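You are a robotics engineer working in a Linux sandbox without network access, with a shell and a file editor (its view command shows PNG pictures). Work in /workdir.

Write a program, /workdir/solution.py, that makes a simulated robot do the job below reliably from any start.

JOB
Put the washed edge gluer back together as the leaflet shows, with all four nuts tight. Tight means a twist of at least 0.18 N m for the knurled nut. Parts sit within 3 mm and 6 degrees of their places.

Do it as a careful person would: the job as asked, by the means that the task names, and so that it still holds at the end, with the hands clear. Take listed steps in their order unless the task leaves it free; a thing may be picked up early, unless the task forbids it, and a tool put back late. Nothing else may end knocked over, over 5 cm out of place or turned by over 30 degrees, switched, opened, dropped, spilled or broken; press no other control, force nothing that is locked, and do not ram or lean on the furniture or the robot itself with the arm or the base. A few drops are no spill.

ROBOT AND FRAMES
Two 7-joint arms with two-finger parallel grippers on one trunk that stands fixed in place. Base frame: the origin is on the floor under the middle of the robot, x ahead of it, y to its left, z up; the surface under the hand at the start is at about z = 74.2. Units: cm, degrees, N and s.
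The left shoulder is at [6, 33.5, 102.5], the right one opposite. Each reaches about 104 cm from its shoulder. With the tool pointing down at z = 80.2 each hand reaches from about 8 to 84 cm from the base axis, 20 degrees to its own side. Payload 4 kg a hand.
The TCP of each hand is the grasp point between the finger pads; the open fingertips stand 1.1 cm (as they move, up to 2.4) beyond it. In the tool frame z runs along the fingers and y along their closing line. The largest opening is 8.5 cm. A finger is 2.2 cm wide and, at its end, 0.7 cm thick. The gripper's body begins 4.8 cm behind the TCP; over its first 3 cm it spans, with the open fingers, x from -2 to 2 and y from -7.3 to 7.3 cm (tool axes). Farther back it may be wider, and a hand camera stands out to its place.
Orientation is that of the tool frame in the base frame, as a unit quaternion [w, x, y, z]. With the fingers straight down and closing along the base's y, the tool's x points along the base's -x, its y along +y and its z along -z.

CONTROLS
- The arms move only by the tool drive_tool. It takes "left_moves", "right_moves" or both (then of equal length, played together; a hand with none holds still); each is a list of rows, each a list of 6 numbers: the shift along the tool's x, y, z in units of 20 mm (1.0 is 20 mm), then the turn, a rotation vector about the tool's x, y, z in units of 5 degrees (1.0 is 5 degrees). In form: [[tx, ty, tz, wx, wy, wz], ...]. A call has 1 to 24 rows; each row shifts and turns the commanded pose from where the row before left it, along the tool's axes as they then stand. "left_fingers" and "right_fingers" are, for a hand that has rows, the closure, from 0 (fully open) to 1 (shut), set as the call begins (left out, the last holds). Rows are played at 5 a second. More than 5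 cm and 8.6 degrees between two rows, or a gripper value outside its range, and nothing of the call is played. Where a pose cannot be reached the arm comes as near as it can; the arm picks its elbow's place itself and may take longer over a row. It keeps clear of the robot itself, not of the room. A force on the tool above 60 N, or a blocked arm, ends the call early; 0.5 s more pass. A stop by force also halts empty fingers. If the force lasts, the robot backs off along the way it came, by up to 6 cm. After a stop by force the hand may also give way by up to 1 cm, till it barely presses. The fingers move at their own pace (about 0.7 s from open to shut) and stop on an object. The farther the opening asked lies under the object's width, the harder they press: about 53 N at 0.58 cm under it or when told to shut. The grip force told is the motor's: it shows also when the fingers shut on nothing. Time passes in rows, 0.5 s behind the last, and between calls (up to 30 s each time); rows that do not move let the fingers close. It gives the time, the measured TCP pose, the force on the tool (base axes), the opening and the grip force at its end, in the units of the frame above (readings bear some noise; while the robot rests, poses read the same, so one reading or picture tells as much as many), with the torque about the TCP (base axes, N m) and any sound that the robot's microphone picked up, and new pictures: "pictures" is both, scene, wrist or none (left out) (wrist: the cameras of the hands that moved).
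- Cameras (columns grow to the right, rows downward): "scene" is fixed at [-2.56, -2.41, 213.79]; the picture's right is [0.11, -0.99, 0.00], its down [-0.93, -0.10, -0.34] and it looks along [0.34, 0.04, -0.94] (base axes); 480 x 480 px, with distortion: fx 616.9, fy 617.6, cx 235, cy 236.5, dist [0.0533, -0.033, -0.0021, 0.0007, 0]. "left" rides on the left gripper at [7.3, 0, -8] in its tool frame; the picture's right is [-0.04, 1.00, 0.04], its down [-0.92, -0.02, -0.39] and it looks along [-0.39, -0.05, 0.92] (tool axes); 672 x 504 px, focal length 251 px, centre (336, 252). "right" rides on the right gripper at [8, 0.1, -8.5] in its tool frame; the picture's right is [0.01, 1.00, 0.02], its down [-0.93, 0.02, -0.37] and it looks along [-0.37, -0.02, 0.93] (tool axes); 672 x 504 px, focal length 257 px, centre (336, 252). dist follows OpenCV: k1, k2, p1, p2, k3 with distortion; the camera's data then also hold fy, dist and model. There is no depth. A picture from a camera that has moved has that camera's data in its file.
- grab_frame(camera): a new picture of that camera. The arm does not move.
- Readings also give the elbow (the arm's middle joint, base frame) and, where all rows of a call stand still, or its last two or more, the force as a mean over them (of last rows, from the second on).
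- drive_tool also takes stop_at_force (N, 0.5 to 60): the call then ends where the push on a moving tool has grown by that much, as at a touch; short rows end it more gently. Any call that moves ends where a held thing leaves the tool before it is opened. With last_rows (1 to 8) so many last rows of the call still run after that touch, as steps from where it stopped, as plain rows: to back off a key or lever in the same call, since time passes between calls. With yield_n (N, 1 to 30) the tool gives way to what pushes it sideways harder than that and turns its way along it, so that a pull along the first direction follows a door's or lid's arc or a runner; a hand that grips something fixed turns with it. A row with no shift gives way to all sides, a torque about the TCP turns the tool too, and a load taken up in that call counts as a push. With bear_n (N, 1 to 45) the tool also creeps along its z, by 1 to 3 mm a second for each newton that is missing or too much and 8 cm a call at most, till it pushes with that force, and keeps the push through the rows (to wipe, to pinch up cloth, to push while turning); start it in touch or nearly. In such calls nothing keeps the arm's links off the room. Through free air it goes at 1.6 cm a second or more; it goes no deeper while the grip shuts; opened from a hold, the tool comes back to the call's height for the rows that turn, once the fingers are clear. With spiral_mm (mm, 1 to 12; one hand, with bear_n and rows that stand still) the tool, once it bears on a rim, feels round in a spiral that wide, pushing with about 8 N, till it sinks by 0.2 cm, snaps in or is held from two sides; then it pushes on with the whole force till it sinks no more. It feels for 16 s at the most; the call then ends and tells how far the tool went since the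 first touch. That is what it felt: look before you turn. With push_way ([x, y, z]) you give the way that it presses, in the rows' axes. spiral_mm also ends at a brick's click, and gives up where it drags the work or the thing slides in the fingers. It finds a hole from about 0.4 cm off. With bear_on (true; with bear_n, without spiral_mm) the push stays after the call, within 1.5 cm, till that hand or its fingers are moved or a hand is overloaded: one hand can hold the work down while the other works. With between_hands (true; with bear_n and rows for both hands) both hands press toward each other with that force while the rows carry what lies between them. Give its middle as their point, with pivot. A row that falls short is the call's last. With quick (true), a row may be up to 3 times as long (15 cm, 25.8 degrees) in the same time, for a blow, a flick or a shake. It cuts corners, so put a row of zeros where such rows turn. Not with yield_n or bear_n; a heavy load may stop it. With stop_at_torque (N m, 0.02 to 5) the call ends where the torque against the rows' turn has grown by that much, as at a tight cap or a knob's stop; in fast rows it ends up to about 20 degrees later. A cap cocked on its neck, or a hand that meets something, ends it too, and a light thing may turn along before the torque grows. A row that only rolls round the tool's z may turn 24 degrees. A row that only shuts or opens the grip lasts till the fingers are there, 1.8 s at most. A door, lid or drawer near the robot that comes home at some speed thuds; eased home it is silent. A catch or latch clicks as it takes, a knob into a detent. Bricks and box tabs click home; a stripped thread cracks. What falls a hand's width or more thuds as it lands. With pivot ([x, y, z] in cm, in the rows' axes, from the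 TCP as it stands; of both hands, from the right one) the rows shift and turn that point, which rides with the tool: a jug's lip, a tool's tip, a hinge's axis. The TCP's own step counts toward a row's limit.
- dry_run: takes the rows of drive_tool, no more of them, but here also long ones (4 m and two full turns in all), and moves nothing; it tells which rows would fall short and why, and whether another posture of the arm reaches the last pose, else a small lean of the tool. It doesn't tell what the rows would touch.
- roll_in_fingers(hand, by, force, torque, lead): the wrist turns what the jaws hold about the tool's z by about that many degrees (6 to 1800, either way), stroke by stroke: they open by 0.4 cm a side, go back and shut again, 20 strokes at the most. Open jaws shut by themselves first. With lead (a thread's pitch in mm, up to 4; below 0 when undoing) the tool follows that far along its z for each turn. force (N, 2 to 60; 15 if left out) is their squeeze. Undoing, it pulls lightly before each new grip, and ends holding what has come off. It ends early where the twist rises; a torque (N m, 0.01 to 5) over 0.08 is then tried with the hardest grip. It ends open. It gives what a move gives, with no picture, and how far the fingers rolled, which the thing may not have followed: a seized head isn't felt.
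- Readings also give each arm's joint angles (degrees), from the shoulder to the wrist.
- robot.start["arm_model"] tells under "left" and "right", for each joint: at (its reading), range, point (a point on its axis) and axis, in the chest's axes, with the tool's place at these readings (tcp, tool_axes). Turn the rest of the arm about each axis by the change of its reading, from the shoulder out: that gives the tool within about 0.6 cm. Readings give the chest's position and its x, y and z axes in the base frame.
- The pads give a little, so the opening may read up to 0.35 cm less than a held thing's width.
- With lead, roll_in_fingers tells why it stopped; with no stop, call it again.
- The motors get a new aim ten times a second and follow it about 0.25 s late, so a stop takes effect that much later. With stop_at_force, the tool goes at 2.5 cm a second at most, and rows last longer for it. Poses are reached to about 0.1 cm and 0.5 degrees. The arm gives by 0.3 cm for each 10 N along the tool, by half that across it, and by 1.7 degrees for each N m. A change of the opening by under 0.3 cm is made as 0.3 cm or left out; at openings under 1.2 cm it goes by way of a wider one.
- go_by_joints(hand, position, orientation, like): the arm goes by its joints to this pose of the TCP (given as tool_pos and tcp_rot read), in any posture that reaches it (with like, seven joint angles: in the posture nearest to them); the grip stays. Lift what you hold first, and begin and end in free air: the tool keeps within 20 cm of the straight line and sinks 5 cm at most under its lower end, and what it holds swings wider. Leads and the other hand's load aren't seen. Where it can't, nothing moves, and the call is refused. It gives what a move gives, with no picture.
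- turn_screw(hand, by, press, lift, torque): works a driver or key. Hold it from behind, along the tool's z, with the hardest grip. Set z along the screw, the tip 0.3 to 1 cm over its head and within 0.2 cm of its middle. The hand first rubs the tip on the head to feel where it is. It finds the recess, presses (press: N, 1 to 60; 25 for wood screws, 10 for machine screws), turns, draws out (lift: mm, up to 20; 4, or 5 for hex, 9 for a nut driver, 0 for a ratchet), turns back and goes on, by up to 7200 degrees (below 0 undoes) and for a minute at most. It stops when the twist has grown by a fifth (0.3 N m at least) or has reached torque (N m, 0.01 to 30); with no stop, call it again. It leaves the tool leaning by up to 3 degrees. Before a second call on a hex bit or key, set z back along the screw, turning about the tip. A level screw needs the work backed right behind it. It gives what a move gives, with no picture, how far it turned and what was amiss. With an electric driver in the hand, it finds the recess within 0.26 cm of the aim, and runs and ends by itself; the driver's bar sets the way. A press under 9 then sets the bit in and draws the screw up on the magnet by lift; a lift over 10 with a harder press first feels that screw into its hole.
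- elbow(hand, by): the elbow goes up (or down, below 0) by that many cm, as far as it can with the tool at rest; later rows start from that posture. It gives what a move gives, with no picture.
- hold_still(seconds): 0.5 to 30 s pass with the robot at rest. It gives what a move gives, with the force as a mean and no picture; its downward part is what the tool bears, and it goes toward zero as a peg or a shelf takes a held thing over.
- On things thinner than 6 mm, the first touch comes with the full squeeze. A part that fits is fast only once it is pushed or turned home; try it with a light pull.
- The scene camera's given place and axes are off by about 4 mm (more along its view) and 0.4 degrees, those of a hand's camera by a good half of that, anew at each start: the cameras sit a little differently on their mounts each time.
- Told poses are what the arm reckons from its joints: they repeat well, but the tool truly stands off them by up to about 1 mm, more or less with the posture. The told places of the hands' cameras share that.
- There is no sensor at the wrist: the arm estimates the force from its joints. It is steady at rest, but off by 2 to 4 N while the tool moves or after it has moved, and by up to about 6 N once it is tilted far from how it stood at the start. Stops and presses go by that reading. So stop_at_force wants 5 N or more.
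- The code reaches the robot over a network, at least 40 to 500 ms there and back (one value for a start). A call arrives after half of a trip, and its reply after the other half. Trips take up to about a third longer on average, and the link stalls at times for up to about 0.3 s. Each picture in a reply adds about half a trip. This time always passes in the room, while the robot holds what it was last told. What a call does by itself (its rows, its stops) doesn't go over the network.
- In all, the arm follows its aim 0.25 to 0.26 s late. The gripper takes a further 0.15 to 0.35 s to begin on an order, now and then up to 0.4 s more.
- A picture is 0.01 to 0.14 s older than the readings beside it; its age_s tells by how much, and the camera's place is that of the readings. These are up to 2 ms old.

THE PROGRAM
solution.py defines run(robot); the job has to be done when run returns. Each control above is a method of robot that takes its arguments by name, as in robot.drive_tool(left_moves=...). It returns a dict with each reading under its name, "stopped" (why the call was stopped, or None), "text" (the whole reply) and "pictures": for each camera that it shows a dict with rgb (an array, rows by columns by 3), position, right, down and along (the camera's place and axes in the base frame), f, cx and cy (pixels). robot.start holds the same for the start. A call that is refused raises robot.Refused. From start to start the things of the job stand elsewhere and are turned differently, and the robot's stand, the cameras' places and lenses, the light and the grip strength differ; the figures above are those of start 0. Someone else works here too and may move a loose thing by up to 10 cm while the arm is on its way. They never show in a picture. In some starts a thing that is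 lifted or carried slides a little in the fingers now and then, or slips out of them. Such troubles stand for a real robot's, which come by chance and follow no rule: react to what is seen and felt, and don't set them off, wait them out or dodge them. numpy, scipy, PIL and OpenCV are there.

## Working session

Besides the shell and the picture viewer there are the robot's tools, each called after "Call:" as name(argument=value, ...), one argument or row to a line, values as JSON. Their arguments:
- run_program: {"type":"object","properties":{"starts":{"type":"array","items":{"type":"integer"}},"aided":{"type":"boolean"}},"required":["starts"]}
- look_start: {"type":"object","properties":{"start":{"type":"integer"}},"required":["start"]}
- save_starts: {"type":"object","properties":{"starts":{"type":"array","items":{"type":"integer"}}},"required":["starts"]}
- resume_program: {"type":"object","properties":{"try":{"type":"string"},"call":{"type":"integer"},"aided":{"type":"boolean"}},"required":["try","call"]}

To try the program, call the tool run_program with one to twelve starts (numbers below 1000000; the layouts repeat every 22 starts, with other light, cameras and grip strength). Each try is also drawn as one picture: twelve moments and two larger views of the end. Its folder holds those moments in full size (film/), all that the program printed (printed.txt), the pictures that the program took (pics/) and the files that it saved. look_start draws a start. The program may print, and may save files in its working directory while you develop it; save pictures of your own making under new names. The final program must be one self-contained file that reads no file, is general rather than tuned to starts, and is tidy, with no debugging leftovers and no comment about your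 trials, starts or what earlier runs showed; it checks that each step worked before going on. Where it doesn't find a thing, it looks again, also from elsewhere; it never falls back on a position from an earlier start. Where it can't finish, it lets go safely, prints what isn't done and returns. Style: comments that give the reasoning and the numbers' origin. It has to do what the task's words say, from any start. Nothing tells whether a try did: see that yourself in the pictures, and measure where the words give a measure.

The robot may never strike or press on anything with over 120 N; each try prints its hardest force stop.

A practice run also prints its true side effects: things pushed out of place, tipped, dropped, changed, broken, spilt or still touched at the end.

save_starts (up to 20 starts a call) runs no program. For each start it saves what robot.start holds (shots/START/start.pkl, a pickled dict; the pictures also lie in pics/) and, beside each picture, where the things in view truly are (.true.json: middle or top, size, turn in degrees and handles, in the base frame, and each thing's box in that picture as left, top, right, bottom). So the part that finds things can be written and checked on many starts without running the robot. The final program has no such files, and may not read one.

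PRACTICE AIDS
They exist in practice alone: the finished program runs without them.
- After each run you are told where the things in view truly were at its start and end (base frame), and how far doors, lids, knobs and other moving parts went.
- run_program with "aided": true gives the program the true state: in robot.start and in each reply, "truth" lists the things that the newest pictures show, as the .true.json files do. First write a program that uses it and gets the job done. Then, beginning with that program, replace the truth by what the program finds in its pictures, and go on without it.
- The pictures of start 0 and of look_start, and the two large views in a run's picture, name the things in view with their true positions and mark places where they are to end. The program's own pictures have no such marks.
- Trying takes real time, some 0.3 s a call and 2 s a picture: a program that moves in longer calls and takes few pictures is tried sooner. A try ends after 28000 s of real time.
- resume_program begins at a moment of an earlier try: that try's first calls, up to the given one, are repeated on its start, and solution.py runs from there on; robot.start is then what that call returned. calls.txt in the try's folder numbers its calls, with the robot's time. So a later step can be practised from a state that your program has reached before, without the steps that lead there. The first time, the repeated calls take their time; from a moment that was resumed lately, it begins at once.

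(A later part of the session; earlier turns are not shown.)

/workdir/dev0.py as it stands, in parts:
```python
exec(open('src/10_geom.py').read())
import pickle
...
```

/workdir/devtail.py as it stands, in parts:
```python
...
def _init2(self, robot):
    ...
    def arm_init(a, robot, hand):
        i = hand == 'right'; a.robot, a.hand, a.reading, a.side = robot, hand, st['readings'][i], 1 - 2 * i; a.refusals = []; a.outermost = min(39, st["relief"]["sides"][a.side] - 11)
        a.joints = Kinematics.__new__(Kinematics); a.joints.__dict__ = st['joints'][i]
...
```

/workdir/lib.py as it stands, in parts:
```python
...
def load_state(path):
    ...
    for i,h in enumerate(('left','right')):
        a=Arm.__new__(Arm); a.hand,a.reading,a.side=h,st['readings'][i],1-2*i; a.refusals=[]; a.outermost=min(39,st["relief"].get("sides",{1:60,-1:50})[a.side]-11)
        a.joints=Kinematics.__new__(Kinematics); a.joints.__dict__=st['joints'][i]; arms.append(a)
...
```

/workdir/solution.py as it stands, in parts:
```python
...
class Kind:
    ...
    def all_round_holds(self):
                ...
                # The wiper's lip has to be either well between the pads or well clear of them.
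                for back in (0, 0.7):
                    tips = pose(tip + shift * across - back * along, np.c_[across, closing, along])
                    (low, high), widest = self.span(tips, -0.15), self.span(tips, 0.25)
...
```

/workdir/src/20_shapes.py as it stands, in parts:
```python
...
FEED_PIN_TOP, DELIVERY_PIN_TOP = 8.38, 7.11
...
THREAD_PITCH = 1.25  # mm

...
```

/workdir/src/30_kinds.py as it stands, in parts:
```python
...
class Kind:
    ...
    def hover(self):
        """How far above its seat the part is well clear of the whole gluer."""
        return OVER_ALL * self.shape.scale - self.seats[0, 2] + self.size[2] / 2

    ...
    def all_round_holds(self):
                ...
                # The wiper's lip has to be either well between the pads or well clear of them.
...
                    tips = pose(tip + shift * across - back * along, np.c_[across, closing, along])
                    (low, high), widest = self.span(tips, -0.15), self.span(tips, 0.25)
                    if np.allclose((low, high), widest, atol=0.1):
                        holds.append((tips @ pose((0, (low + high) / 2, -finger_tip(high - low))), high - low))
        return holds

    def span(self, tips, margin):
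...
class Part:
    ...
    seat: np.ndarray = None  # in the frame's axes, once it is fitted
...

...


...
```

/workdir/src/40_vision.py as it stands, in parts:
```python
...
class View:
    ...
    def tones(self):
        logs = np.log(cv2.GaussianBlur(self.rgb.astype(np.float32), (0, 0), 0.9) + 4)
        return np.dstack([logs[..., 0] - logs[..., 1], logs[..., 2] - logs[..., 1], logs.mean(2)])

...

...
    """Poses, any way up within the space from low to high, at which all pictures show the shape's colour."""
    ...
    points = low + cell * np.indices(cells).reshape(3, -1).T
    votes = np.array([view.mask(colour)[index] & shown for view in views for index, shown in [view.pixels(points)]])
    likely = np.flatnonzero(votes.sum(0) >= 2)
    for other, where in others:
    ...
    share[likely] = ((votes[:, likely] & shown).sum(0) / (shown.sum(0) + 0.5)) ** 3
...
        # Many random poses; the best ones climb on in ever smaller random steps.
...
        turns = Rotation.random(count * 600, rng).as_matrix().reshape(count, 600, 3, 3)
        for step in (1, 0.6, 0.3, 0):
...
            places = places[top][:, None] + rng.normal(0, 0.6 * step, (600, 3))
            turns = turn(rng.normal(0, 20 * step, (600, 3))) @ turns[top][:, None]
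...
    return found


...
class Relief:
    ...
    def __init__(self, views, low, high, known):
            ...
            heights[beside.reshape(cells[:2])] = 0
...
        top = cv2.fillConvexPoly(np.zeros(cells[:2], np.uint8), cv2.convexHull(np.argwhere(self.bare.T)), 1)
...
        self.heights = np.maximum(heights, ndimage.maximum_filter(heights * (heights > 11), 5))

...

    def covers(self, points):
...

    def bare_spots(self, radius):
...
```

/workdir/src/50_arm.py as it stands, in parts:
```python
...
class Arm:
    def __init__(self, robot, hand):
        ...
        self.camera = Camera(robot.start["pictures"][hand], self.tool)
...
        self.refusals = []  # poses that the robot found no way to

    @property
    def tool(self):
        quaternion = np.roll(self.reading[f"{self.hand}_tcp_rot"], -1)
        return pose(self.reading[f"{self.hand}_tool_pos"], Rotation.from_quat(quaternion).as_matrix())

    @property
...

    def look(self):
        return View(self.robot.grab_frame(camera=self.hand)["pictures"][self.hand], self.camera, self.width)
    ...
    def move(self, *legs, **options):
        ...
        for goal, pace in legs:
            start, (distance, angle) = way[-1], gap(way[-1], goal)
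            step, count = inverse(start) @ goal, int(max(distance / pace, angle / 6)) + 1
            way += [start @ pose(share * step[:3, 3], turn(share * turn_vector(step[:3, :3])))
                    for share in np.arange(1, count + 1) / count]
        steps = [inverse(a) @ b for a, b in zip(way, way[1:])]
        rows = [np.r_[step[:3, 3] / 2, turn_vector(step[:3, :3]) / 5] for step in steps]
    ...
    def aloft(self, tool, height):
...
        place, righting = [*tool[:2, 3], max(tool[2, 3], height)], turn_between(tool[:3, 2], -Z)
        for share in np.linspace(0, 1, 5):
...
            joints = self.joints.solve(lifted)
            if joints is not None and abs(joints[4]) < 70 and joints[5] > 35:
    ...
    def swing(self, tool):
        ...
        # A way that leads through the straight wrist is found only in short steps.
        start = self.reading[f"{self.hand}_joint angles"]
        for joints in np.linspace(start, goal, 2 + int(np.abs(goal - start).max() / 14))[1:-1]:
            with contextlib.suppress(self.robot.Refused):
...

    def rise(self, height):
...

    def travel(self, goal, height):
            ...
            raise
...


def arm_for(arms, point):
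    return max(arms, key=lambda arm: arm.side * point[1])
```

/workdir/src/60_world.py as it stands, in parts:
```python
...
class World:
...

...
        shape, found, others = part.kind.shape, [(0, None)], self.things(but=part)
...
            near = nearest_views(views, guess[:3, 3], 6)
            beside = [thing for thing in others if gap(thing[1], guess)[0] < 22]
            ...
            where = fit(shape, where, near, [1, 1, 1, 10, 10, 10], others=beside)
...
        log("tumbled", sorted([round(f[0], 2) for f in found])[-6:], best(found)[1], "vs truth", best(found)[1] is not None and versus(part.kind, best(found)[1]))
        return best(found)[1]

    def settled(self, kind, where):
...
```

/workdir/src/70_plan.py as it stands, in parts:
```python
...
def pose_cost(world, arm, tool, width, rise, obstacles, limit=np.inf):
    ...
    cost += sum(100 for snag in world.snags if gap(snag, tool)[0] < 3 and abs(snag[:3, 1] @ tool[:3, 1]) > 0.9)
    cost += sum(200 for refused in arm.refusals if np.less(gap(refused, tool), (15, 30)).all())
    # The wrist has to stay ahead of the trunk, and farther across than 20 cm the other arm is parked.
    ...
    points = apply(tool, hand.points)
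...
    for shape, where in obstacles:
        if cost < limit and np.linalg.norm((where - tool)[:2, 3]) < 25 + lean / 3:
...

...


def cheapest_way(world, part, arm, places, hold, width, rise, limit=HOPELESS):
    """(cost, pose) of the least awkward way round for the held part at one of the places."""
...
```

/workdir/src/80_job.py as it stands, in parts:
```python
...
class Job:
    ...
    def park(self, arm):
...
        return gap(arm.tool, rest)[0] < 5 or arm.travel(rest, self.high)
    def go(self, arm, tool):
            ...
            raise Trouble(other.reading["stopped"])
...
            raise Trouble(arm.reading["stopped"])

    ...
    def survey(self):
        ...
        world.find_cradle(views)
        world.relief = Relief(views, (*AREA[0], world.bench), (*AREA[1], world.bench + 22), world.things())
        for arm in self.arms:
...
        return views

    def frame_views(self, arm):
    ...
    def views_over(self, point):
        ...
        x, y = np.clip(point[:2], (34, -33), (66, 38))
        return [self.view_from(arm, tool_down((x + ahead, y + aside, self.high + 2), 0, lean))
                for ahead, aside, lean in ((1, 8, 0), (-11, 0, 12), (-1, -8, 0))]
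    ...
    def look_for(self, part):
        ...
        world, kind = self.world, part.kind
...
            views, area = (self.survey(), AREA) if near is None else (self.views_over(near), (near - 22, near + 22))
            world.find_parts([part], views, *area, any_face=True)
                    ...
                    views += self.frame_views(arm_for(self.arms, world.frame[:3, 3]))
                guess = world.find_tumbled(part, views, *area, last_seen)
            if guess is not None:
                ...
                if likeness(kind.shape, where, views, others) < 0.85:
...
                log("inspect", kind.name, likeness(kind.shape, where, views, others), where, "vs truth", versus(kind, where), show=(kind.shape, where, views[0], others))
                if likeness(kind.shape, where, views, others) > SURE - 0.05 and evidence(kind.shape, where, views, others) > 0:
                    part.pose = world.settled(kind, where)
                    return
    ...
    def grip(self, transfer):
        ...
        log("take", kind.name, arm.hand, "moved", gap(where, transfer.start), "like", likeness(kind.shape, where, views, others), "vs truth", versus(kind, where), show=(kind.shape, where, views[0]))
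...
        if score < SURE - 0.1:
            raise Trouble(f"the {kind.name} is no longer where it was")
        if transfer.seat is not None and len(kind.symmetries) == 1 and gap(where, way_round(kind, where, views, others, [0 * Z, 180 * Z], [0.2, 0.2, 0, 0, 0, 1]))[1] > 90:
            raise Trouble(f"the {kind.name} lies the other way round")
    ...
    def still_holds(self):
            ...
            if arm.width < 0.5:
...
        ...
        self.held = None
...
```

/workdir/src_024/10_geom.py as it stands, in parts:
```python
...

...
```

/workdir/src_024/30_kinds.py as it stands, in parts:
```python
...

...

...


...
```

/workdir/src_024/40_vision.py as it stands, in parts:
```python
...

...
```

```bash
cd /workdir && sed -i "s|for j in sorted(glob.glob(s.dir+'/pics/\*.json')):|for j in sorted(glob.glob(s.dir+'/pics/*.json'),key=lambda j:int(j.split('/')[-1].split('_')[0])):|" lib.py && cat > e1.py <<'E'
from ed import sub
sub('30_kinds.py',
('''                for back in (0, 0.7):
''','''                for back in (0, 0.5):
'''),
('''high - low))
                        break
''','''high - low))
'''),
('''    last_seen: np.ndarray = None  # where to look first for a part that is lost

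    def lose(self, point):
        self.pose, self.last_seen = None, point
''','''    last_seen: np.ndarray = None  # the pose to look at first for a part that is lost

    def lose(self, last_seen):
        self.pose, self.last_seen = None, last_seen
'''),
('''(STUD_TOP + 2.5) * self''','''OVER_ALL * self'''))
sub('20_shapes.py',('''THREAD_PITCH =''','''OVER_ALL = STUD_TOP + 2.5
THREAD_PITCH ='''))
sub('40_vision.py',
('''def tumbled_matches(shape, views, low, high, others, count=24):''','''def tumbled_matches(shape, views, low, high, others, count=10):'''),
('''    if not share.any():
        return []
    # Many random poses; the best ones climb on in ever smaller random steps.
    body = lattice(corners[0] + 0.2, corners[1] - 0.2, 1.2)
    places = points[rng.choice(len(points), (count, 600), p=share ** 3 / (share ** 3).sum())]
    turns = Rotation.random(count * 600, rng).as_matrix().reshape(count, 600, 3, 3)
    for step in (1, 0.6, 0.3, 0):
        index = (body @ turns.swapaxes(2, 3) + places[:, :, None] - low) / cell
        top = np.arange(count), ndimage.map_coordinates(share.reshape(cells), np.moveaxis(index, 3, 0), order=1).mean(2).argmax(1)
        places = places[top][:, None] + rng.normal(0, 0.6 * step, (600, 3))
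        turns = turn(rng.normal(0, 20 * step, (600, 3))) @ turns[top][:, None]
    return [pose(*entry) for entry in zip(places[:, 0], turns[:, 0])]
''','''    body, chance, found = lattice(corners[0] + 0.2, corners[1] - 0.2, 1.2), share ** 3, []
    while chance.any() and len(found) < 5 * count:
        # Many random poses; the best ones climb on in ever smaller random steps.
        places = points[rng.choice(len(points), (count, 600), p=chance / chance.sum())]
        turns = Rotation.random(count * 600, rng).as_matrix().reshape(count, 600, 3, 3)
        for step in (1, 0.6, 0.3, 0):
            index = np.moveaxis(body @ turns.swapaxes(2, 3) + places[:, :, None] - low, 3, 0) / cell
            top = np.arange(count), ndimage.map_coordinates(share.reshape(cells), index, order=1).mean(2).argmax(1)
            places = places[top][:, None] + rng.normal(0, 0.6 * step, (600, 3))
            turns = turn(rng.normal(0, 20 * step, (600, 3))) @ turns[top][:, None]
        # The next round looks elsewhere, so that a larger thing of the same colour does not get all the guesses.
        for place, rotation in zip(places[:, 0], turns[:, 0]):
            found.append(pose(place, rotation))
            chance[likely[np.linalg.norm(points[likely] - place, axis=1) < 3]] = 0
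    return found
'''),
('''        self.bare = heights == 0
        # Before the bench's near edge there is only the robot, which keeps clear of itself.
        top = cv2.fillConvexPoly(np.zeros(cells[:2], np.uint8), cv2.convexHull(np.argwhere(self.bare.T)), 1)
        heights[(top.cumsum(0) <= 1) & top.any(0)] = 0
        # Tall things get a berth of 2 cm.
        self.heights = np.maximum(heights, ndimage.maximum_filter(heights * (heights > 11), 5))

    def covers(self, points):
        index = np.rint(points[:, :2] - self.low[:2]).astype(int).clip(0, np.subtract(self.heights.shape, 1))
        return points[:, 2] < self.low[2] + self.heights[tuple(index.T)]
''','''        patches = ndimage.label(ndimage.binary_opening(heights == 0))[0]
        self.bare = patches == 1 + np.bincount(patches.flat, minlength=2)[1:].argmax()
        top = cv2.fillConvexPoly(np.zeros(cells[:2], np.uint8), cv2.convexHull(np.argwhere(self.bare.T)), 1)
        # How far the bench reaches to the right (-1) and to the left (1).
        self.sides = {side: np.median([(side * (self.low[1] + np.flatnonzero(row))).max() for row in top if row.any()])
                      for side in (-1, 1)}
        # Before its near edge there is only the robot, which keeps clear of itself; past the others may be walls.
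        self.walls = (top == 0) & ((top.cumsum(0) > 0) | (top.sum(0) < 0.6 * top.sum(0).max()))
        # Tall things get a berth of 2 cm, and those that outgrow the map count as 30 cm high.
        heights = np.where(heights == cells[2], 30, heights) * ndimage.binary_erosion(top, iterations=2)
        self.heights = np.maximum(heights, ndimage.maximum_filter(heights * (heights > 11), 5))

    def cells(self, points):
        return tuple(np.rint(points - self.low)[:, :2].astype(int).clip(0, np.subtract(self.bare.shape, 1)).T)

    def covers(self, points):
        return points[:, 2] < self.low[2] + self.heights[self.cells(points)]
'''))
sub('50_arm.py',
('''        self.refusals = []''','''        self.outermost = 32  # how far to its side the hand travels: within the shoulder, till the bench is seen
        self.refusals = []'''),
('''        """The pose lifted to the height, and righted as far as it takes to keep the wrist well bent."""''',
'''        """The pose lifted to the height, drawn off the wall and righted till the wrist is well bent."""'''),
('''            lifted = self.nearest(pose(place, turn(share * righting) @ tool[:3, :3]))
''','''            lifted = pose(place, turn(share * righting) @ tool[:3, :3])
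            out = (self.side * apply(lifted, [0 * Z, self.joints.wrist])[:, 1]).max() - self.outermost
            lifted = self.nearest(pose(-self.side * max(out, 0) * Y) @ lifted)
'''),
('''        return self.tool[2, 3] > height - 1 or self.move((self.aloft(self.tool, height), FAST))
''','''        lifted = self.aloft(self.tool, height)
        return gap(self.tool, lifted)[0] < 0.5 or self.move((lifted, FAST))
'''),
('''        rise = max(height - goal[2, 3], 0)
''',''),
('''        near = pose(min(3, rise) * unit((self.tool - goal)[:3, 3])) @ goal
        return rise == 0 or self.move((near, FAST), (goal, SLOW))
''','''        near = pose(min(3, gap(self.tool, goal)[0]) * unit((self.tool - goal)[:3, 3])) @ goal
        return goal[2, 3] > height + 1 or self.move((near, FAST), (goal, SLOW))
'''))
sub('60_world.py',
('''    def find_tumbled(self, part, views, low, high):
        """The likeness and pose of a part that may lean on something, or lie on the gluer."""
        shape, found, others = part.kind.shape, [(0, None)], self.things(but=part)
        for guess in tumbled_matches(shape, views, np.r_[low, self.bench], np.r_[high, self.bench + 13], others):
''','''    def find_tumbled(self, part, views, low, high, guesses):
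        """The likeliest pose of a part that may lean on something, or lie on the gluer."""
        shape, found, others = part.kind.shape, [(0, None)], self.things(but=part)
        for guess in guesses + tumbled_matches(shape, views, np.r_[low, self.bench], np.r_[high, self.bench + 13], others):
'''),
('''            found.append((likeness(shape, where, near, beside), where))
''','''            # Edges count for more here: a turned shape fits into many a patch of its colour.
            found.append((likeness(shape, where, near, beside) * edge_support(shape, where, near, beside), where))
'''),
('''best(found)[1]))
        return best(found)
''','''best(found)[1]))
        return best(found)[1]
'''),
('len(found) > 1 and versus','best(found)[1] is not None and versus'))
sub('70_plan.py',
('''    cost += 0.2 * world.relief.covers(points).sum() + 1000 * max(world.bench - points[:, 2].min(), 0)
''','''    # A wall stands nearly 3 cm off the bench's edge.
    walled = world.relief.walls[world.relief.cells(points - 2 * arm.side * Y)]
    cost += 0.2 * world.relief.covers(points).sum() + 5 * walled.sum() + 1000 * max(world.bench - points[:, 2].min(), 0)
'''),
('''def cheapest_way(''','''def carrying_height(world, transfer, goal, highest):
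    """The lowest height at which hand and part swing to the goal 1.5 cm over everything."""
    arm, part = transfer.arm, transfer.part
    load = apply(inverse(transfer.hold), part.kind.shape.points)
    points = np.vstack([load, gripper_shape(round(arm.width, 1), True).points])[::3]
    # It is never lower than the gluer, since the map misses clear glass.
    for height in np.arange(world.bench + OVER_ALL * world.scale - (load @ arm.tool[2, :3]).min(), highest, 3):
        ends = arm.aloft(arm.tool, height), arm.aloft(goal, height)
        joints = [arm.joints.solve(end) for end in ends]
        if all(angles is not None for angles in joints):
            swing = [arm.joints.forward(angles)[0] for angles in np.linspace(*joints, 30)]
            way = [*np.linspace(arm.tool, ends[0], 4), *swing, *np.linspace(ends[1], goal, 4)][1:-1]
            swept = np.vstack([apply(raised(tool, -1.5), points) for tool in way])
            if not world.relief.covers(swept).any() and all(shape.distance(apply(inverse(where), swept)).min() > 0
                                                            for shape, where in world.things(but=part)):
                return height
    return highest


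def cheapest_way('''))
sub('80_job.py',
('''rest = tool_down((31, 39 * arm.side, self.high + 3), 0)''','''rest = tool_down((31, arm.outermost * arm.side, self.high + 3), 0)'''),
('''        if not arm.travel(tool, self.high):
''','''        # A part is carried no higher than need be: the farther it falls, the farther it bounces.
        height = carrying_height(self.world, self.held, tool, self.high) if self.held else self.high
        log(" carry", height - self.world.bench) if self.held else None
        if not arm.travel(tool, height):
'''),
('''world.things())
        return views
''','''world.things())
        for arm in self.arms:
            # The camera swings 10.4 cm round the tool.
            arm.outermost = min(39, world.relief.sides[arm.side] - 11)
        log("sides", str(world.relief.sides))
        return views
'''),
('''tool_down((x + ahead, y + aside, self.high), 0, lean))''','''tool_down((x + ahead, y + aside, self.high + 2), 0, lean))'''),
('''        for near in ([] if part.last_seen is None else [part.last_seen[:2]]) + [None]:
''','''        last_seen = [] if part.last_seen is None else [part.last_seen]
        for near in [where[:2, 3] for where in last_seen] + [None]:
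'''),
('''world.find_tumbled(part, views, *area)[1]''','''world.find_tumbled(part, views, *area, last_seen)'''),
('''                    guess = best([(likeness(kind.shape, where, views, others), where),
                                  world.find_tumbled(part, views, point[:2] - 8, point[:2] + 8)])[1]
                    where = way_round(kind, guess, views, others, kind.look_alikes(), [0.5] * 3 + [5] * 3)
''','''                    guess = world.find_tumbled(part, views, point[:2] - 8, point[:2] + 8, [where])
                    where = way_round(kind, where if guess is None else guess, views, others, kind.look_alikes(), [0.5] * 3 + [5] * 3)
'''),
('''others) > SURE - 0.05:
''','''others) > SURE - 0.05 and evidence(kind.shape, where, views, others) > 0:
'''),
('''        part.lose(where[:3, 3])
        if score < SURE - 0.1:
''','''        part.lose(where)
        # One slanting picture tells less than those from all round did.
        if transfer.seat is None and angle_between((where @ transfer.hold)[:3, 2], -Z) > 30 and gap(where, transfer.start)[0] < 0.5:
            score, where = score + 0.15, transfer.start
        if score < SURE - 0.1:
'''),
('''        if len(kind.symmetries) == 1 and gap''','''        if transfer.seat is not None and len(kind.symmetries) == 1 and gap'''),
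('''        # One slanting picture tells the distance less well than those from all round did.
        if angle_between((where @ transfer.hold)[:3, 2], -Z) > 30 and gap(where, transfer.start)[0] < 0.5:
            where = transfer.start
''',''),
('''                part.lose(arm.tool[:3, 3])
''','''                part.lose(arm.tool @ inverse(self.held.hold))
'''),
('''        transfer.part.lose(arm.tool[:3, 3])
''','''        transfer.part.lose(arm.tool @ inverse(transfer.hold))
'''))
E
python e1.py; sed -i 's/a.refusals = \[\]/a.refusals = []; a.outermost = min(39, st["relief"]["sides"][a.side] - 11)/' devtail.py; sed -i 's/a.refusals=\[\]/a.refusals=[]; a.outermost=min(39,st["relief"].get("sides",{1:60,-1:50})[a.side]-11)/' lib.py
cat > t19.py <<'E'
"""rebuild the relief offline, plan all parts, print carrying heights"""
from lib import *
from multiprocessing import Pool
def one(i):
    f=sorted(f for f in glob.glob(f'runs/0[12]*_start{i}/state_4[0-9].pkl'))[-1]; R=Run(f.split('/')[1]); w,arms=load_state(f); c=int(f[-6:-4])
    V=[R.view(k) for k in R.meta if k<=c]
    if not w.cradles: w.find_cradle(V)
    w.relief=Relief(V,(*AREA[0],w.bench),(*AREA[1],w.bench+22),w.things())
    st=pickle.load(open(f,'rb')); st['relief']=w.relief.__dict__; st['cradles']=[c[1] for c in w.cradles]; pickle.dump(st,open(f'v/st{i}.pkl','wb'))
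    for a in arms: a.outermost=min(39,w.relief.sides[a.side]-11)
    s='%d %s'%(i,list(map(int,w.relief.sides.values())))
    for p in w.parts:
        if p.pose is None: s+=' ?'; p.seat=inverse(w.frame)@w.free_seats(p.kind)[0]; continue
        t=next_transfer(w,arms,p); a=t.arm; T=a.nearest(raised(t.start@t.hold,8))
        a.reading={a.hand+'_tool_pos':T[:3,3],a.hand+'_tcp_rot':np.roll(Rotation.from_matrix(T[:3,:3]).as_quat(),1),a.hand+'_width':t.width}
        h=carrying_height(w,t,raised(t.goal@t.hold,p.kind.hover),w.bench+26)-w.bench
        s+=' %s%d%s/%.0f'%(a.hand[0],t.cost,'D'*(t.seat is None),h); p.seat=t.seat if t.seat is not None else inverse(w.frame)@w.free_seats(p.kind)[0]
    im=cv2.applyColorMap((w.relief.heights*8).clip(0,255).astype(np.uint8),cv2.COLORMAP_VIRIDIS); im[w.relief.walls]=(0,0,200); im[w.relief.bare&(w.relief.heights==0)]=60
    im=cv2.resize(im[::-1,::-1],None,fx=2,fy=2,interpolation=0); cv2.putText(im,str(i),(110,140),0,.5,(255,255,255))
    return s,np.pad(im,((2,2),(2,2),(0,0)))
if __name__=='__main__':
    S,ims=map(list,zip(*Pool(2).map(one,range(22)))); print('\n'.join(S))
    while len(ims)%4: ims.append(ims[0]*0)
    cv2.imwrite('v/rel.png',np.vstack([np.hstack(ims[k:k+4]) for k in range(0,len(ims),4)]))
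E
time python t19.py
```

```text
multiprocessing.pool.RemoteTraceback: 
"""
Traceback (most recent call last):
  File "/workdir/t19.py", line 5, in one
    f=sorted(f for f in glob.glob(f'runs/0[12]*_start{i}/state_4[0-9].pkl'))[-1]; R=Run(f.split('/')[1]); w,arms=load_state(f); c=int(f[-6:-4])
                                                                                    ~~~^^^^^^^^^^^^^^^^^
  File "/workdir/lib.py", line 30, in __init__
    s.shots,s.st=pickle.load(open(s.dir+'/end.pkl','rb'))
                             ~~~~^^^^^^^^^^^^^^^^^^^^^^^
FileNotFoundError: [Errno 2] No such file or directory: '/workdir/runs/025_start3/end.pkl'
"""

The above exception was the direct cause of the following exception:

Traceback (most recent call last):
  File "/workdir/t19.py", line 22, in <module>
    S,ims=map(list,zip(*Pool(2).map(one,range(22)))); print('\n'.join(S))
                        ~~~~~~~~~~~^^^^^^^^^^^^^^^
FileNotFoundError: [Errno 2] No such file or directory: '/workdir/runs/025_start3/end.pkl'

real	1m17.584s
user	2m24.542s
sys	0m1.186s
```

View /workdir/v/rel.png

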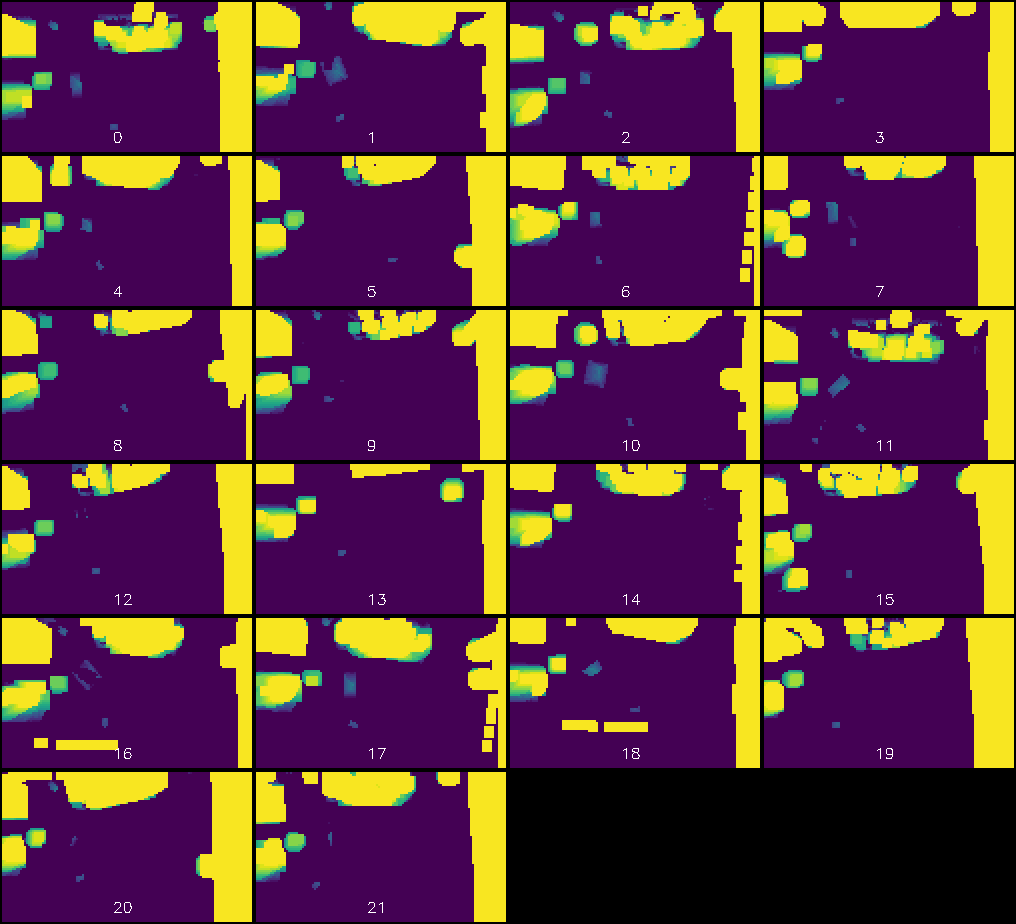

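```bash
cd /workdir; tail -3 runs/025_start3/log.txt | cut -c1-160; tail -5 runs/025_start3/printed.txt; tail -2 runs/025_start3/calls.txt; free -m; cat /sys/fs/cgroup/memory.max /sys/fs/cgroup/memory.events 2>/dev/null; sed -i "s|state_4\[0-9\].pkl'))\[-1\]|state_4[0-9].pkl') if glob.glob(f[:-12]+'end.pkl'))[-1]|" t19.py; time python t19.py
```

```text
c236 665s inspect glue roller 0.37 <[58.42 46.77 78.87] yaw -163.2 tilt 116.0> vs truth [67.97 -1.10 76.56] yaw 154 tilt 156 #16
c262 708s find_frame [0 0.16 0.19 0.21 0.23 0.31 0.31 0.68 0.81]
c278 760s cradle [0.41 0.51 0.76 0.92] <[61.78 20.30 76.20] yaw 161.3 tilt 0.0>
277 760.0 s go_by_joints
278 760.0 s grab_frame
               total        used        free      shared  buff/cache   available
Mem:            3983         289        3764          13         107        3694
Swap:              0           0           0
0 [48, 62] l3/16 l9/17 r67/16 r5/16 r4/16 l31/16 r49/26 r35/26 l5/15 r0/15 r0/15 l36D/16 r27/15 r3/15 r5/15
1 [53, 62] r9/16 l9/17 l55/16 l54/26 r3/16 l0/16 r6/15 r4/15 l1/15 r2/15 r0/15 r0/15 l2/15 r32/15 l4/15
2 [51, 62] l4/16 l13/18 l101/16 l6/16 r2/16 l20/16 r6/26 r5/15 l0/16 r1/16 r34/26 l9/16 r27/21 l8/15 r7/15
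3 [52, 62] l5/16 l16/25 r65/16 r2/16 l6/16 l20/16 l5/14 l62/26 r2/15 r0/15 l59D/26 r2/15 r7/15 l2/15 r7/15
4 [54, 62] l4/16 l13/18 l50/16 r27/26 r45/22 l3/16 r6/15 r4/15 r1/16 l1/16 r0/16 r0/16 r9/15 r1/15 r5/15
5 [46, 62] r4/16 l14/16 l74/16 r4/16 r38/26 l1/15 l49/26 r5/14 l0/15 l2/15 r0/15 l9/15 r2D/14 r2/15 r7/15
6 [58, 62] r9/16 r14/17 l115/26 r4/16 r3/16 l20/16 r6/26 r3/15 r0/16 r8/16 r1/16 r1/16 r19/15 r1/15 r30/15
7 [46, 62] l4/16 l18/26 r61/16 r4/16 r31/16 l13/17 r4/15 ? l2/15 r22/15 r44D/26 r1D/16 l3/15 r2/15 r3/15
8 [50, 62] l5/15 l10/16 l80/16 r68/17 r3/15 l2/15 r4/14 l14/14 r0/15 l0/15 r0/15 r9/15 r13/15 r2/15 l77/26
9 [50, 62] l4/16 l15/18 r57/16 r4/16 r4/16 l14/17 r4/15 l10/15 l22/15 r39D/26 r0/15 r0/15 r3/15 l8/15 r11/15
10 [55, 62] r4/16 l10/17 l59/16 r10/16 r5/16 l2/16 r5/15 r5/15 r7/15 r21/15 r4/15 r20/15 r3/24 r3/15 r11/15
11 [50, 62] r13/16 ? r54/17 l37/19 r5/16 l1/25 r12/15 r29/15 r0/16 r26/26 l7/16 r1/16 r1/15 r6/15 r9/16
12 [48, 62] l6/16 l17/19 l52/17 r2/16 r6/16 l8/26 r3/15 l4/15 l1/16 l1/16 r0/16 r0/16 r1/15 r7/15 r8/16
13 [53, 62] l6/15 l9/16 r75/16 r6/15 r5/15 l30/15 r5/14 r34/15 r0/15 r1/15 l0/15 r36D/15 r2/15 r1/15 r7/15
14 [53, 62] l10/15 l13/16 r83/16 r4/15 r5/15 l6/15 l6/14 r4/14 r0/15 r46/26 r0/15 r14/15 r49/26 r4/15 r6/15
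15 [46, 62] l11/15 l26/16 r64D/26 l4/16 r6/16 l2/15 r5/14 l6/14 r0/15 r10/26 r12/15 r7D/16 l15/26 l3/15 l8/26
16 [57, 62] l4/16 l13/18 r74/16 l3/16 r2/16 l17/15 r4/14 r7/14 l6/15 r22/15 r2/15 r7/15 r1/15 r2/15 l6/15
17 [56, 62] l5/16 l12/26 r49/16 r29/16 r6/16 l2/26 r3/15 r8/15 l8/16 r1/16 l4/16 r0/25 r28/15 r4/15 r3/15
18 [51, 62] l9/16 l14/17 r111/26 r6/16 r13/16 l3/25 l4/15 r6/15 l0/15 r0/15 r7/15 r4D/15 r63/15 r2/15 r6/15
19 [42, 62] l18/16 l8/26 r64/16 r7/16 l6/16 l4/16 l5/15 l21/15 r3/15 r5/15 l1/15 r31D/26 l1/15 l7/15 l9/15
20 [44, 62] l6/15 l11/16 r81/22 r3/16 r8/16 l1/15 r4/14 l11/14 l0/15 r0/15 r1/21 l38/15 l4/15 l4/15 r8/15
21 [47, 62] l34/16 l10/17 l57/16 r23/16 r6/25 l7/16 r4/15 l7/15 r6/15 l3/15 r0/26 r9/15 l6/15 r13/15 r5/15
real	1m29.865s
user	2m52.150s
sys	0m1.313s
```

View /workdir/v/rel.png

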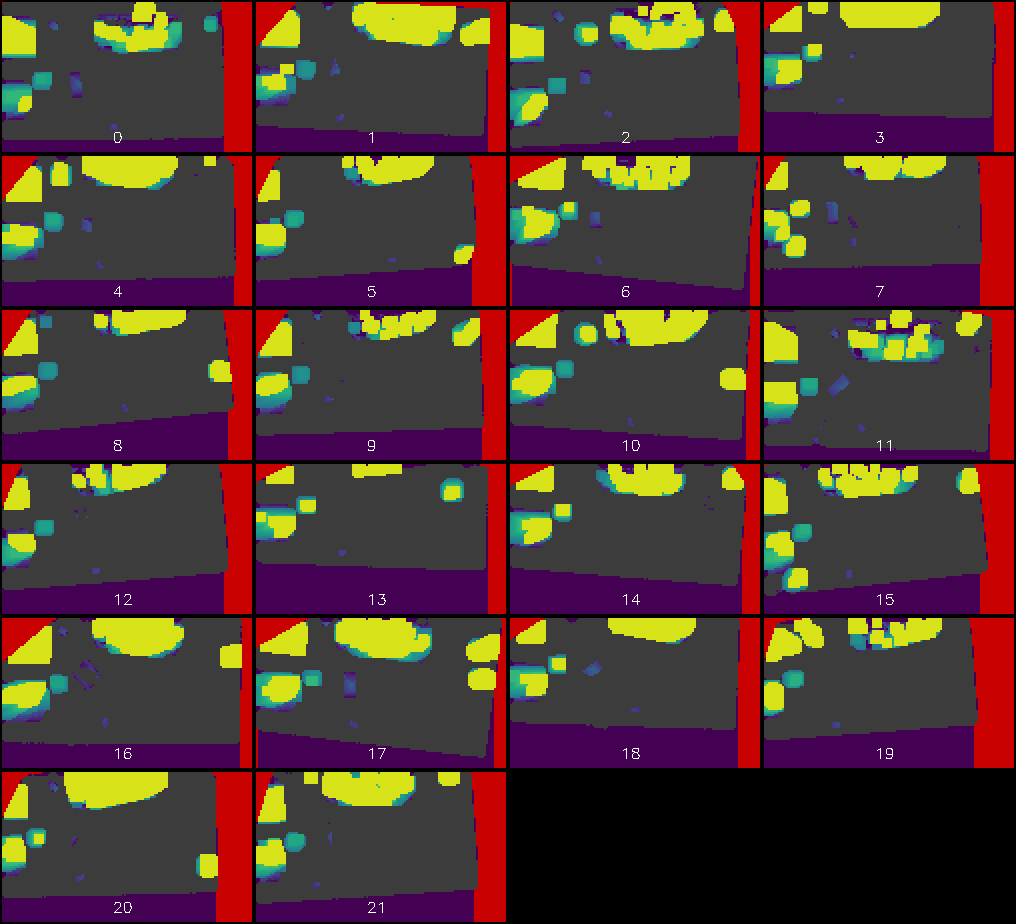

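```bash
cd /workdir; cat > t20.py <<'E'
from lib import *
import resource
def m(t): print(t,resource.getrusage(0).ru_maxrss//1024,'MB','%.0fs'%time.process_time())
m('start'); R=Run('025_start13'); w,arms=load_state('v/st13.pkl'); V=[R.view(k) for k in R.meta if k<=42]; m('views')
old=[p.pose for p in w.parts]
for p in w.parts: p.pose=None
c=w.cradles; w.cradles=[]
w.find_frame(V); m('frame'); w.find_parts(w.parts,V,*AREA,False); m('parts'); w.cradles=c
print([round(float(min(gap(p.pose,o)[0] for o in old)),2) for p in w.parts])
Relief(V,(*AREA[0],w.bench),(*AREA[1],w.bench+22),w.things()); m('relief')
p=w.parts[3]; T=p.pose; p.pose=None; print(gap(w.find_tumbled(p,V,*AREA,[]),T)); m('tumbled')
print({k:(v.dtype,v.nbytes) for k,v in V[0].__dict__.items() if hasattr(v,'nbytes') and v.nbytes>1e5})
E
python t20.py
```

```text
start 80 MB 1s
views 183 MB 1s
frame 348 MB 4s
parts 427 MB 45s
[0.0, 0.03, 0.0, 0.0, 0.0, 0.0, 0.0, 0.0, 0.0, 0.0, 0.01, 0.0, 0.0, 0.0, 0.0]
relief 427 MB 46s
(np.float64(0.15790923249654618), np.float64(178.7081919249564))
tumbled 513 MB 68s
{'rgb': (dtype('uint8'), 1016064), 'channels': (dtype('float32'), 4064256), 'past_hand': (dtype('bool'), 338688), 'tones': (dtype('float32'), 4064256), 'edge_field': (dtype('complex64'), 2709504)}
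```

```bash
cd /workdir && python - <<'E'
from ed import sub
sub('40_vision.py',('logs.mean(2)])','logs.mean(2)]).astype(np.float16)'),
('''[view.pixels(points)]])
    colour = np.median''','''[view.pixels(points)]], dtype=float)
    colour = np.median'''))
E
cat > x4.py <<'E'
# dev only: deliberate drops on the real carrying path, to practise the recovery
_rng=None; _dropped=set(); _seat=Job.seat; _fp=Job.fit_part; _lf=Job.look_for; _unseen={}
def _fp2(self,part):
    if part.kind.screws and part is not [p for p in self.world.parts if p.kind.screws][0]: return True
    if _unseen.get(part,0)>=2: return False
    return _fp(self,part)
def _lf2(self,part):
    try: _lf(self,part)
    except Trouble as t:
        if 'not in sight' in str(t): _unseen[part]=_unseen.get(part,0)+1
        raise
def _seat2(self,transfer):
    global _rng
    _rng=_rng or np.random.default_rng(int(self.world.frame[0,3]*1000)); arm=transfer.arm
    if transfer.part not in _dropped:
        _dropped.add(transfer.part)
        if _rng.random()<(.95 if transfer.part.kind.screws else PDROP):
            share=_rng.uniform(*SHARE); goal=raised(transfer.goal@transfer.hold,transfer.part.kind.hover)
            h=carrying_height(self.world,transfer,goal,self.high)
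            a,b=(arm.joints.solve(arm.aloft(t,h)) for t in (arm.tool,goal)); T=arm.joints.forward(a+share*(b-a))[0]
            self.park(self.arms[arm is self.arms[0]]); arm.rise(h+1); T[2,3]=h+1
            arm.swing(T@spun(_rng.uniform(*LEAN)*Y))
            arm.set_fingers(min(OPEN,arm.width+.6)); log('INJECT',transfer.part.kind.name,share,apply(inverse(self.world.frame),T[:3,3]))
            arm.rise(h+6); arm.set_fingers(0); raise Trouble('drop '+transfer.part.kind.name)
    return _seat(self,transfer)
Job.seat=_seat2; Job.fit_part=_fp2; Job.look_for=_lf2
def print(*a): pass
def _assemble(self):
    if self.persist(self.survey,3):
        for part in self.world.parts:
            if not self.persist(functools.partial(self.fit_part,part),9):
                log('GAVEUP',part.kind.name)
                if part.kind.name not in ('knurled nut','glue wiper','delivery table'): return
Job.assemble=_assemble
PDROP=.45; SHARE=(0,1); LEAN=(-15,15)
E
python build.py - x4.py
```

```text
built; undefined: set()
```

Call:
run_program(
  starts=[19,9],
  aided=true,
)

```text
start 19: the program ran to its end; ended at 1567 s after 511 calls; force stops 0; side effects: none; picture: runs/027_start19/film.png
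truly, at the start (base frame, cm): gluer frame middle [58.7, 11.9, 78.2], turned -109.0 degrees; glue pan middle [37.0, 26.6, 74.4], turned -97.0 degrees; glue roller middle [62.7, 34.8, 76.2], turned -87.0 degrees; pressure roller middle [48.0, 31.6, 74.4], turned 87.0 degrees; bearing block middle [53.6, -3.3, 74.8], turned 104.0 degrees; bearing cap middle [35.8, 45.9, 73.7], turned 63.0 degrees; bearing block middle [60.4, -31.0, 74.8], turned -94.0 degrees; bearing cap middle [40.1, 5.8, 73.7], turned -170.0 degrees; glue wiper middle [59.9, -11.5, 73.8], turned -141.0 degrees; feed table middle [43.8, -15.8, 73.4], turned 109.0 degrees; delivery table middle [40.1, 18.0, 73.4], turned -67.0 degrees; side guide middle [50.8, -10.4, 73.9], turned -3.0 degrees; knurled nut middle [52.7, -18.2, 73.6], turned 35.0 degrees; knurled nut middle [71.6, -7.0, 73.6], turned -138.0 degrees; knurled nut middle [44.4, -24.9, 73.6], turned -10.0 degrees; knurled nut middle [43.0, 29.9, 73.6], turned 147.0 degrees
truly, at the end (base frame, cm): gluer frame middle [58.7, 11.9, 78.2], turned -109.0 degrees; glue pan middle [58.7, 11.9, 75.8], turned -109.0 degrees; glue roller middle [58.4, 11.2, 77.8], turned -109.0 degrees; pressure roller middle [58.6, 11.9, 81.3], turned -109.0 degrees; bearing block middle [60.6, 17.5, 79.6], turned -109.0 degrees; bearing cap middle [56.8, 6.3, 82.0], turned -109.0 degrees; bearing block middle [56.7, 6.2, 79.6], turned 72.0 degrees; bearing cap middle [60.5, 17.5, 82.0], turned 71.0 degrees; glue wiper middle [61.4, 11.0, 78.2], turned -109.0 degrees; feed table middle [53.1, 13.8, 79.5], turned -109.0 degrees; delivery table middle [64.6, 9.8, 79.5], turned -108.0 degrees; side guide middle [52.5, 15.9, 80.7], turned 71.0 degrees; knurled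 nut middle [52.7, -18.2, 73.6], turned 35.0 degrees; knurled nut middle [71.6, -7.0, 73.6], turned -138.0 degrees; knurled nut middle [54.4, 7.0, 83.3], turned 1.0 degrees; knurled nut middle [42.9, 30.2, 73.6], turned 148.0 degrees
truly, parts that move: small blank side panel turns from 180 (shut) to 0 (open) degrees: -0 at the start, -0 to -0 on the way, -0 at the end

start 9: the program ran to its end; ended at 722 s after 242 calls; force stops 0; side effects: none; picture: runs/027_start9/film.png
truly, at the start (base frame, cm): gluer frame middle [59.7, -3.0, 78.4], turned 118.0 degrees; glue pan middle [45.7, 26.1, 74.6], turned -97.0 degrees; glue roller middle [58.0, 22.7, 75.8], turned -172.0 degrees; pressure roller middle [68.5, 19.8, 74.5], turned -72.0 degrees; bearing block middle [41.5, -13.7, 74.9], turned -63.0 degrees; bearing cap middle [35.3, 13.5, 73.8], turned 137.0 degrees; bearing block middle [66.3, -24.0, 74.9], turned -31.0 degrees; bearing cap middle [49.5, -33.3, 73.8], turned -170.0 degrees; glue wiper middle [42.1, -40.5, 73.9], turned -121.0 degrees; feed table middle [36.2, -1.2, 73.6], turned -170.0 degrees; delivery table middle [42.5, -23.7, 73.6], turned -100.0 degrees; side guide middle [52.2, -21.6, 74.0], turned -124.0 degrees; knurled nut middle [74.9, -15.5, 73.7], turned 11.0 degrees; knurled nut middle [39.1, -8.8, 73.7], turned -32.0 degrees; knurled nut middle [34.6, 22.6, 73.7], turned -126.0 degrees; knurled nut middle [33.9, -10.0, 73.7], turned 92.0 degrees
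truly, at the end (base frame, cm): gluer frame middle [59.7, -3.0, 78.4], turned 118.0 degrees; glue pan middle [59.7, -3.1, 75.9], turned 118.0 degrees; glue roller middle [59.3, -2.4, 78.0], turned 118.0 degrees; pressure roller middle [68.5, 19.8, 74.5], turned -72.0 degrees; bearing block middle [41.5, -13.7, 74.9], turned -63.0 degrees; bearing cap middle [35.3, 13.5, 73.8], turned 137.0 degrees; bearing block middle [62.6, -23.6, 73.9], turned 113.0 degrees; bearing cap middle [49.5, -33.3, 73.8], turned -170.0 degrees; glue wiper middle [57.1, -4.4, 78.3], turned 118.0 degrees; feed table middle [36.2, -1.2, 73.6], turned -170.0 degrees; delivery table middle [42.5, -23.7, 73.6], turned -100.0 degrees; side guide middle [52.2, -21.6, 74.0], turned -124.0 degrees; knurled nut middle [74.9, -15.5, 73.7], turned 11.0 degrees; knurled nut middle [39.1, -8.8, 73.7], turned -32.0 degrees; knurled nut middle [34.6, 22.6, 73.7], turned -126.0 degrees; knurled nut middle [33.9, -10.0, 73.7], turned 92.0 degrees
```

```bash
cd /workdir; python ep.py 027; grep -h INJECT runs/027*/log.txt; tail -16 runs/027_start9/log.txt | cut -c1-190; grep -hE "sides|found" runs/027_start9/log.txt | head -16 | awk '{printf "%s ", $3=="sides"? $0 : $6}'
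```

```text
027/19 c55 glue pan: (41,23,t7) ok
027/19 c110 glue roller: (75,23,t169) ok
027/19 c228 pressure roller: (38,27,t180) ok
027/19 c325 knurled nut: (47,-23,t0) ok
027/19 c412 feed table: (50,1,t0) (43,1,t0) ok
027/9 c55 glue pan: (53,13,t0) ok
027/9 c131 glue wiper: (56,-28,t0) ok
027/9 c186 bearing block: (63,-24,t90) stopped in row 7 (right hand): the arm was blocked stopped in row 7 (right hand): the arm was blocked stopped in row 7 (right hand): the arm was blocked stopped in row 8 (right hand): the arm was blocked stopped in row 7 (right
c55 167s INJECT glue pan 0.18 [-4.90 -19.70 16.85]
c110 314s INJECT glue roller 0.29 [-16.37 -1.47 27.00]
c228 660s INJECT pressure roller 0.21 [-13.01 -12.30 16.62]
c325 897s INJECT knurled nut 0.04 [38.27 -1.12 16.35]
c412 1300s INJECT feed table 0.58 [12.27 -3.13 15.96]
c55 169s INJECT glue pan 0.59 [14.20 -4.57 16.78]
c131 383s INJECT glue wiper 0.40 [-18.75 17.61 17.24]
c186 526s INJECT bearing block 0.06 [-20.65 3.55 16.73]
c228 681s    ! drive_tool stopped in row 7 (right hand): the arm was blocked (upper arm on something outside); the commanded pose is now
c228 681s TROUBLE stopped in row 7 (right hand): the arm was blocked (upper arm on something outside); the commanded pose is now the measured one
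c229 683s --- checkpoint, real 495 s
c229 683s plan bearing block 153.62 right <[-1.43 0.00 -0.43] yaw 0.0 tilt 54.0> [DETOUR <[61.00 -26.00 75.39] yaw -59.5 tilt 180.0>]
c232 691s    ! drive_tool stopped in row 7 (right hand): the arm was blocked (upper arm on something outside); the commanded pose is now
c232 691s TROUBLE stopped in row 7 (right hand): the arm was blocked (upper arm on something outside); the commanded pose is now the measured one
c233 692s --- checkpoint, real 502 s
c233 692s plan bearing block 153.55 right <[-1.43 0.00 -0.43] yaw 0.0 tilt 54.0> [DETOUR <[61.00 -26.00 75.39] yaw -63.4 tilt 180.0>]
c236 701s    ! drive_tool stopped in row 7 (right hand): the arm was blocked (upper arm on something outside); the commanded pose is now
c236 701s TROUBLE stopped in row 7 (right hand): the arm was blocked (upper arm on something outside); the commanded pose is now the measured one
c237 703s --- checkpoint, real 509 s
c237 703s plan bearing block 156.16 right <[-1.43 0.00 -0.43] yaw 0.0 tilt 54.0> [DETOUR <[61.00 -26.00 75.39] yaw -55.8 tilt 180.0>]
c240 711s    ! drive_tool stopped in row 7 (right hand): the arm was blocked (upper arm on something outside); the commanded pose is now
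c240 711s TROUBLE stopped in row 7 (right hand): the arm was blocked (upper arm on something outside); the commanded pose is now the measured one
c240 711s GAVEUP bearing block
c242 722s end, real 520 s
0.99 0.99 0.98 0.98 0.98 0.97 0.96 0.96 0.95 0.95 0.94 0.92 0.89 0.82 0.78 c41 101s sides {-1: np.float64(50.0), 1: np.float64(62.0)} 
```

```bash
cd /workdir && cat > t17.py <<'E'
from lib import *
w,arms=load_state('runs/027_start9/state_229.pkl'); a=arms[1]
print(a.tool[:3,3].round(),a.reading['right_elbow'],a.reading['right_joint angles'])
p=[p for p in w.parts if p.seat is None][0]; t=next_transfer(w,arms,p); G=t.start@t.hold
for T in (a.aloft(backed(G,8),w.bench+26),backed(G,8),G,t.goal@t.hold): print(T[:3,3].round(),round(angle_between(T[:3,2],-Z)),apply(T,a.joints.wrist).round(),a.joints.solve(T).round())
print(a.joints.limits.tolist())
E
python t17.py
```

```text
[ 58. -26.  99.] [18.7, -32.5, 142.59] [4.6, 17.5, 5.5, 102.7, -23.8, 38.3, -132.6]
[ 58. -26.  99.] 27 [ 46. -33. 127.] [  -0.   18.    0.  102.  -22.   38. -135.]
[ 58. -26.  82.] 36 [ 42. -35. 107.] [  -4.   37.    0.  122. -116.   21.  -34.]
[ 62. -24.  75.] 36 [ 47. -33. 100.] [  -0.   48.    0.  115. -130.   23.  -22.]
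[44.  9. 76.] 54 [ 55. -14.  94.] [ 21.  63.   0.  89. -68.  61. 147.]
[[-175.0, 175.0], [-126.0, 126.0], [-175.0, 175.0], [2.0, 145.0], [-175.0, 175.0], [-117.0, 117.0], [-175.0, 175.0]]
```

```bash
cd /workdir && python - <<'E'
from ed import sub
import re
s=open('src/50_arm.py').read()
a=s.index('    def rise(self'); b=s.index('def arm_for')
s=s[:a]+'''    def glide(self, goal):
        """Goes straight through free air, slowly at the end."""
        joints = self.joints.solve(goal)
        # Where the forearm has to roll much, rows would swing the elbow out to the wall instead.
        if joints is not None and abs(joints[4] - self.angles[4]) > 25:
            return all(self.swing(tool) for tool in between(self.tool, goal, 3))
        near = pose(min(3, gap(self.tool, goal)[0]) * unit((self.tool - goal)[:3, 3])) @ goal
        return self.move((near, FAST), (goal, SLOW))

    def rise(self, height):
        lifted = self.aloft(self.tool, height)
        return gap(self.tool, lifted)[0] < 0.5 or self.glide(lifted)

    def travel(self, goal, height):
        """Up to the height, across, and down to the goal."""
        self.barred.append(goal)
        arrived = self.rise(height) and self.swing(self.aloft(goal, height)) and (goal[2, 3] > height + 1 or self.glide(goal))
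        if arrived or "left the tool" in self.reading["stopped"]:
            self.barred.pop()
        return arrived


'''+s[b:]
open('src/50_arm.py','w').write(s)
sub('50_arm.py',('self.refusals = []  # poses that the robot found no way to','self.barred = []  # poses that the arm set out for and could not get to'),
('''            start, (distance, angle) = way[-1], gap(way[-1], goal)
            step, count = inverse(start) @ goal, int(max(distance / pace, angle / 6)) + 1
            way += [start @ pose(share * step[:3, 3], turn(share * turn_vector(step[:3, :3])))
                    for share in np.arange(1, count + 1) / count]
''','''            distance, angle = gap(way[-1], goal)
            way += between(way[-1], goal, int(max(distance / pace, angle / 6)) + 1)
'''),
('''    def look(self):''','''    @property
    def angles(self):
        return np.array(self.reading[f"{self.hand}_joint angles"])

    def look(self):'''),
('''        start = self.reading[f"{self.hand}_joint angles"]
        for joints in np.linspace(start, goal, 2 + int(np.abs(goal - start).max() / 14))[1:-1]:''','''        for joints in np.linspace(self.angles, goal, 2 + int(np.abs(goal - self.angles).max() / 14))[1:-1]:'''))
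sub('10_geom.py',('''def gap(a, b):''','''def between(start, goal, count):
    """Poses at even steps along the straight way; the last one is the goal."""
    step = inverse(start) @ goal
    return [start @ pose(share * step[:3, 3], turn(share * turn_vector(step[:3, :3])))
            for share in np.arange(1, count + 1) / count]


def gap(a, b):'''))
sub('70_plan.py',('for refused in arm.refusals if np.less(gap(refused, tool)','for barred in arm.barred if np.less(gap(barred, tool)'))
E
sed -i 's/a.refusals/a.barred/' devtail.py lib.py; python build.py - x4.py
```

```text
built; undefined: set()
```

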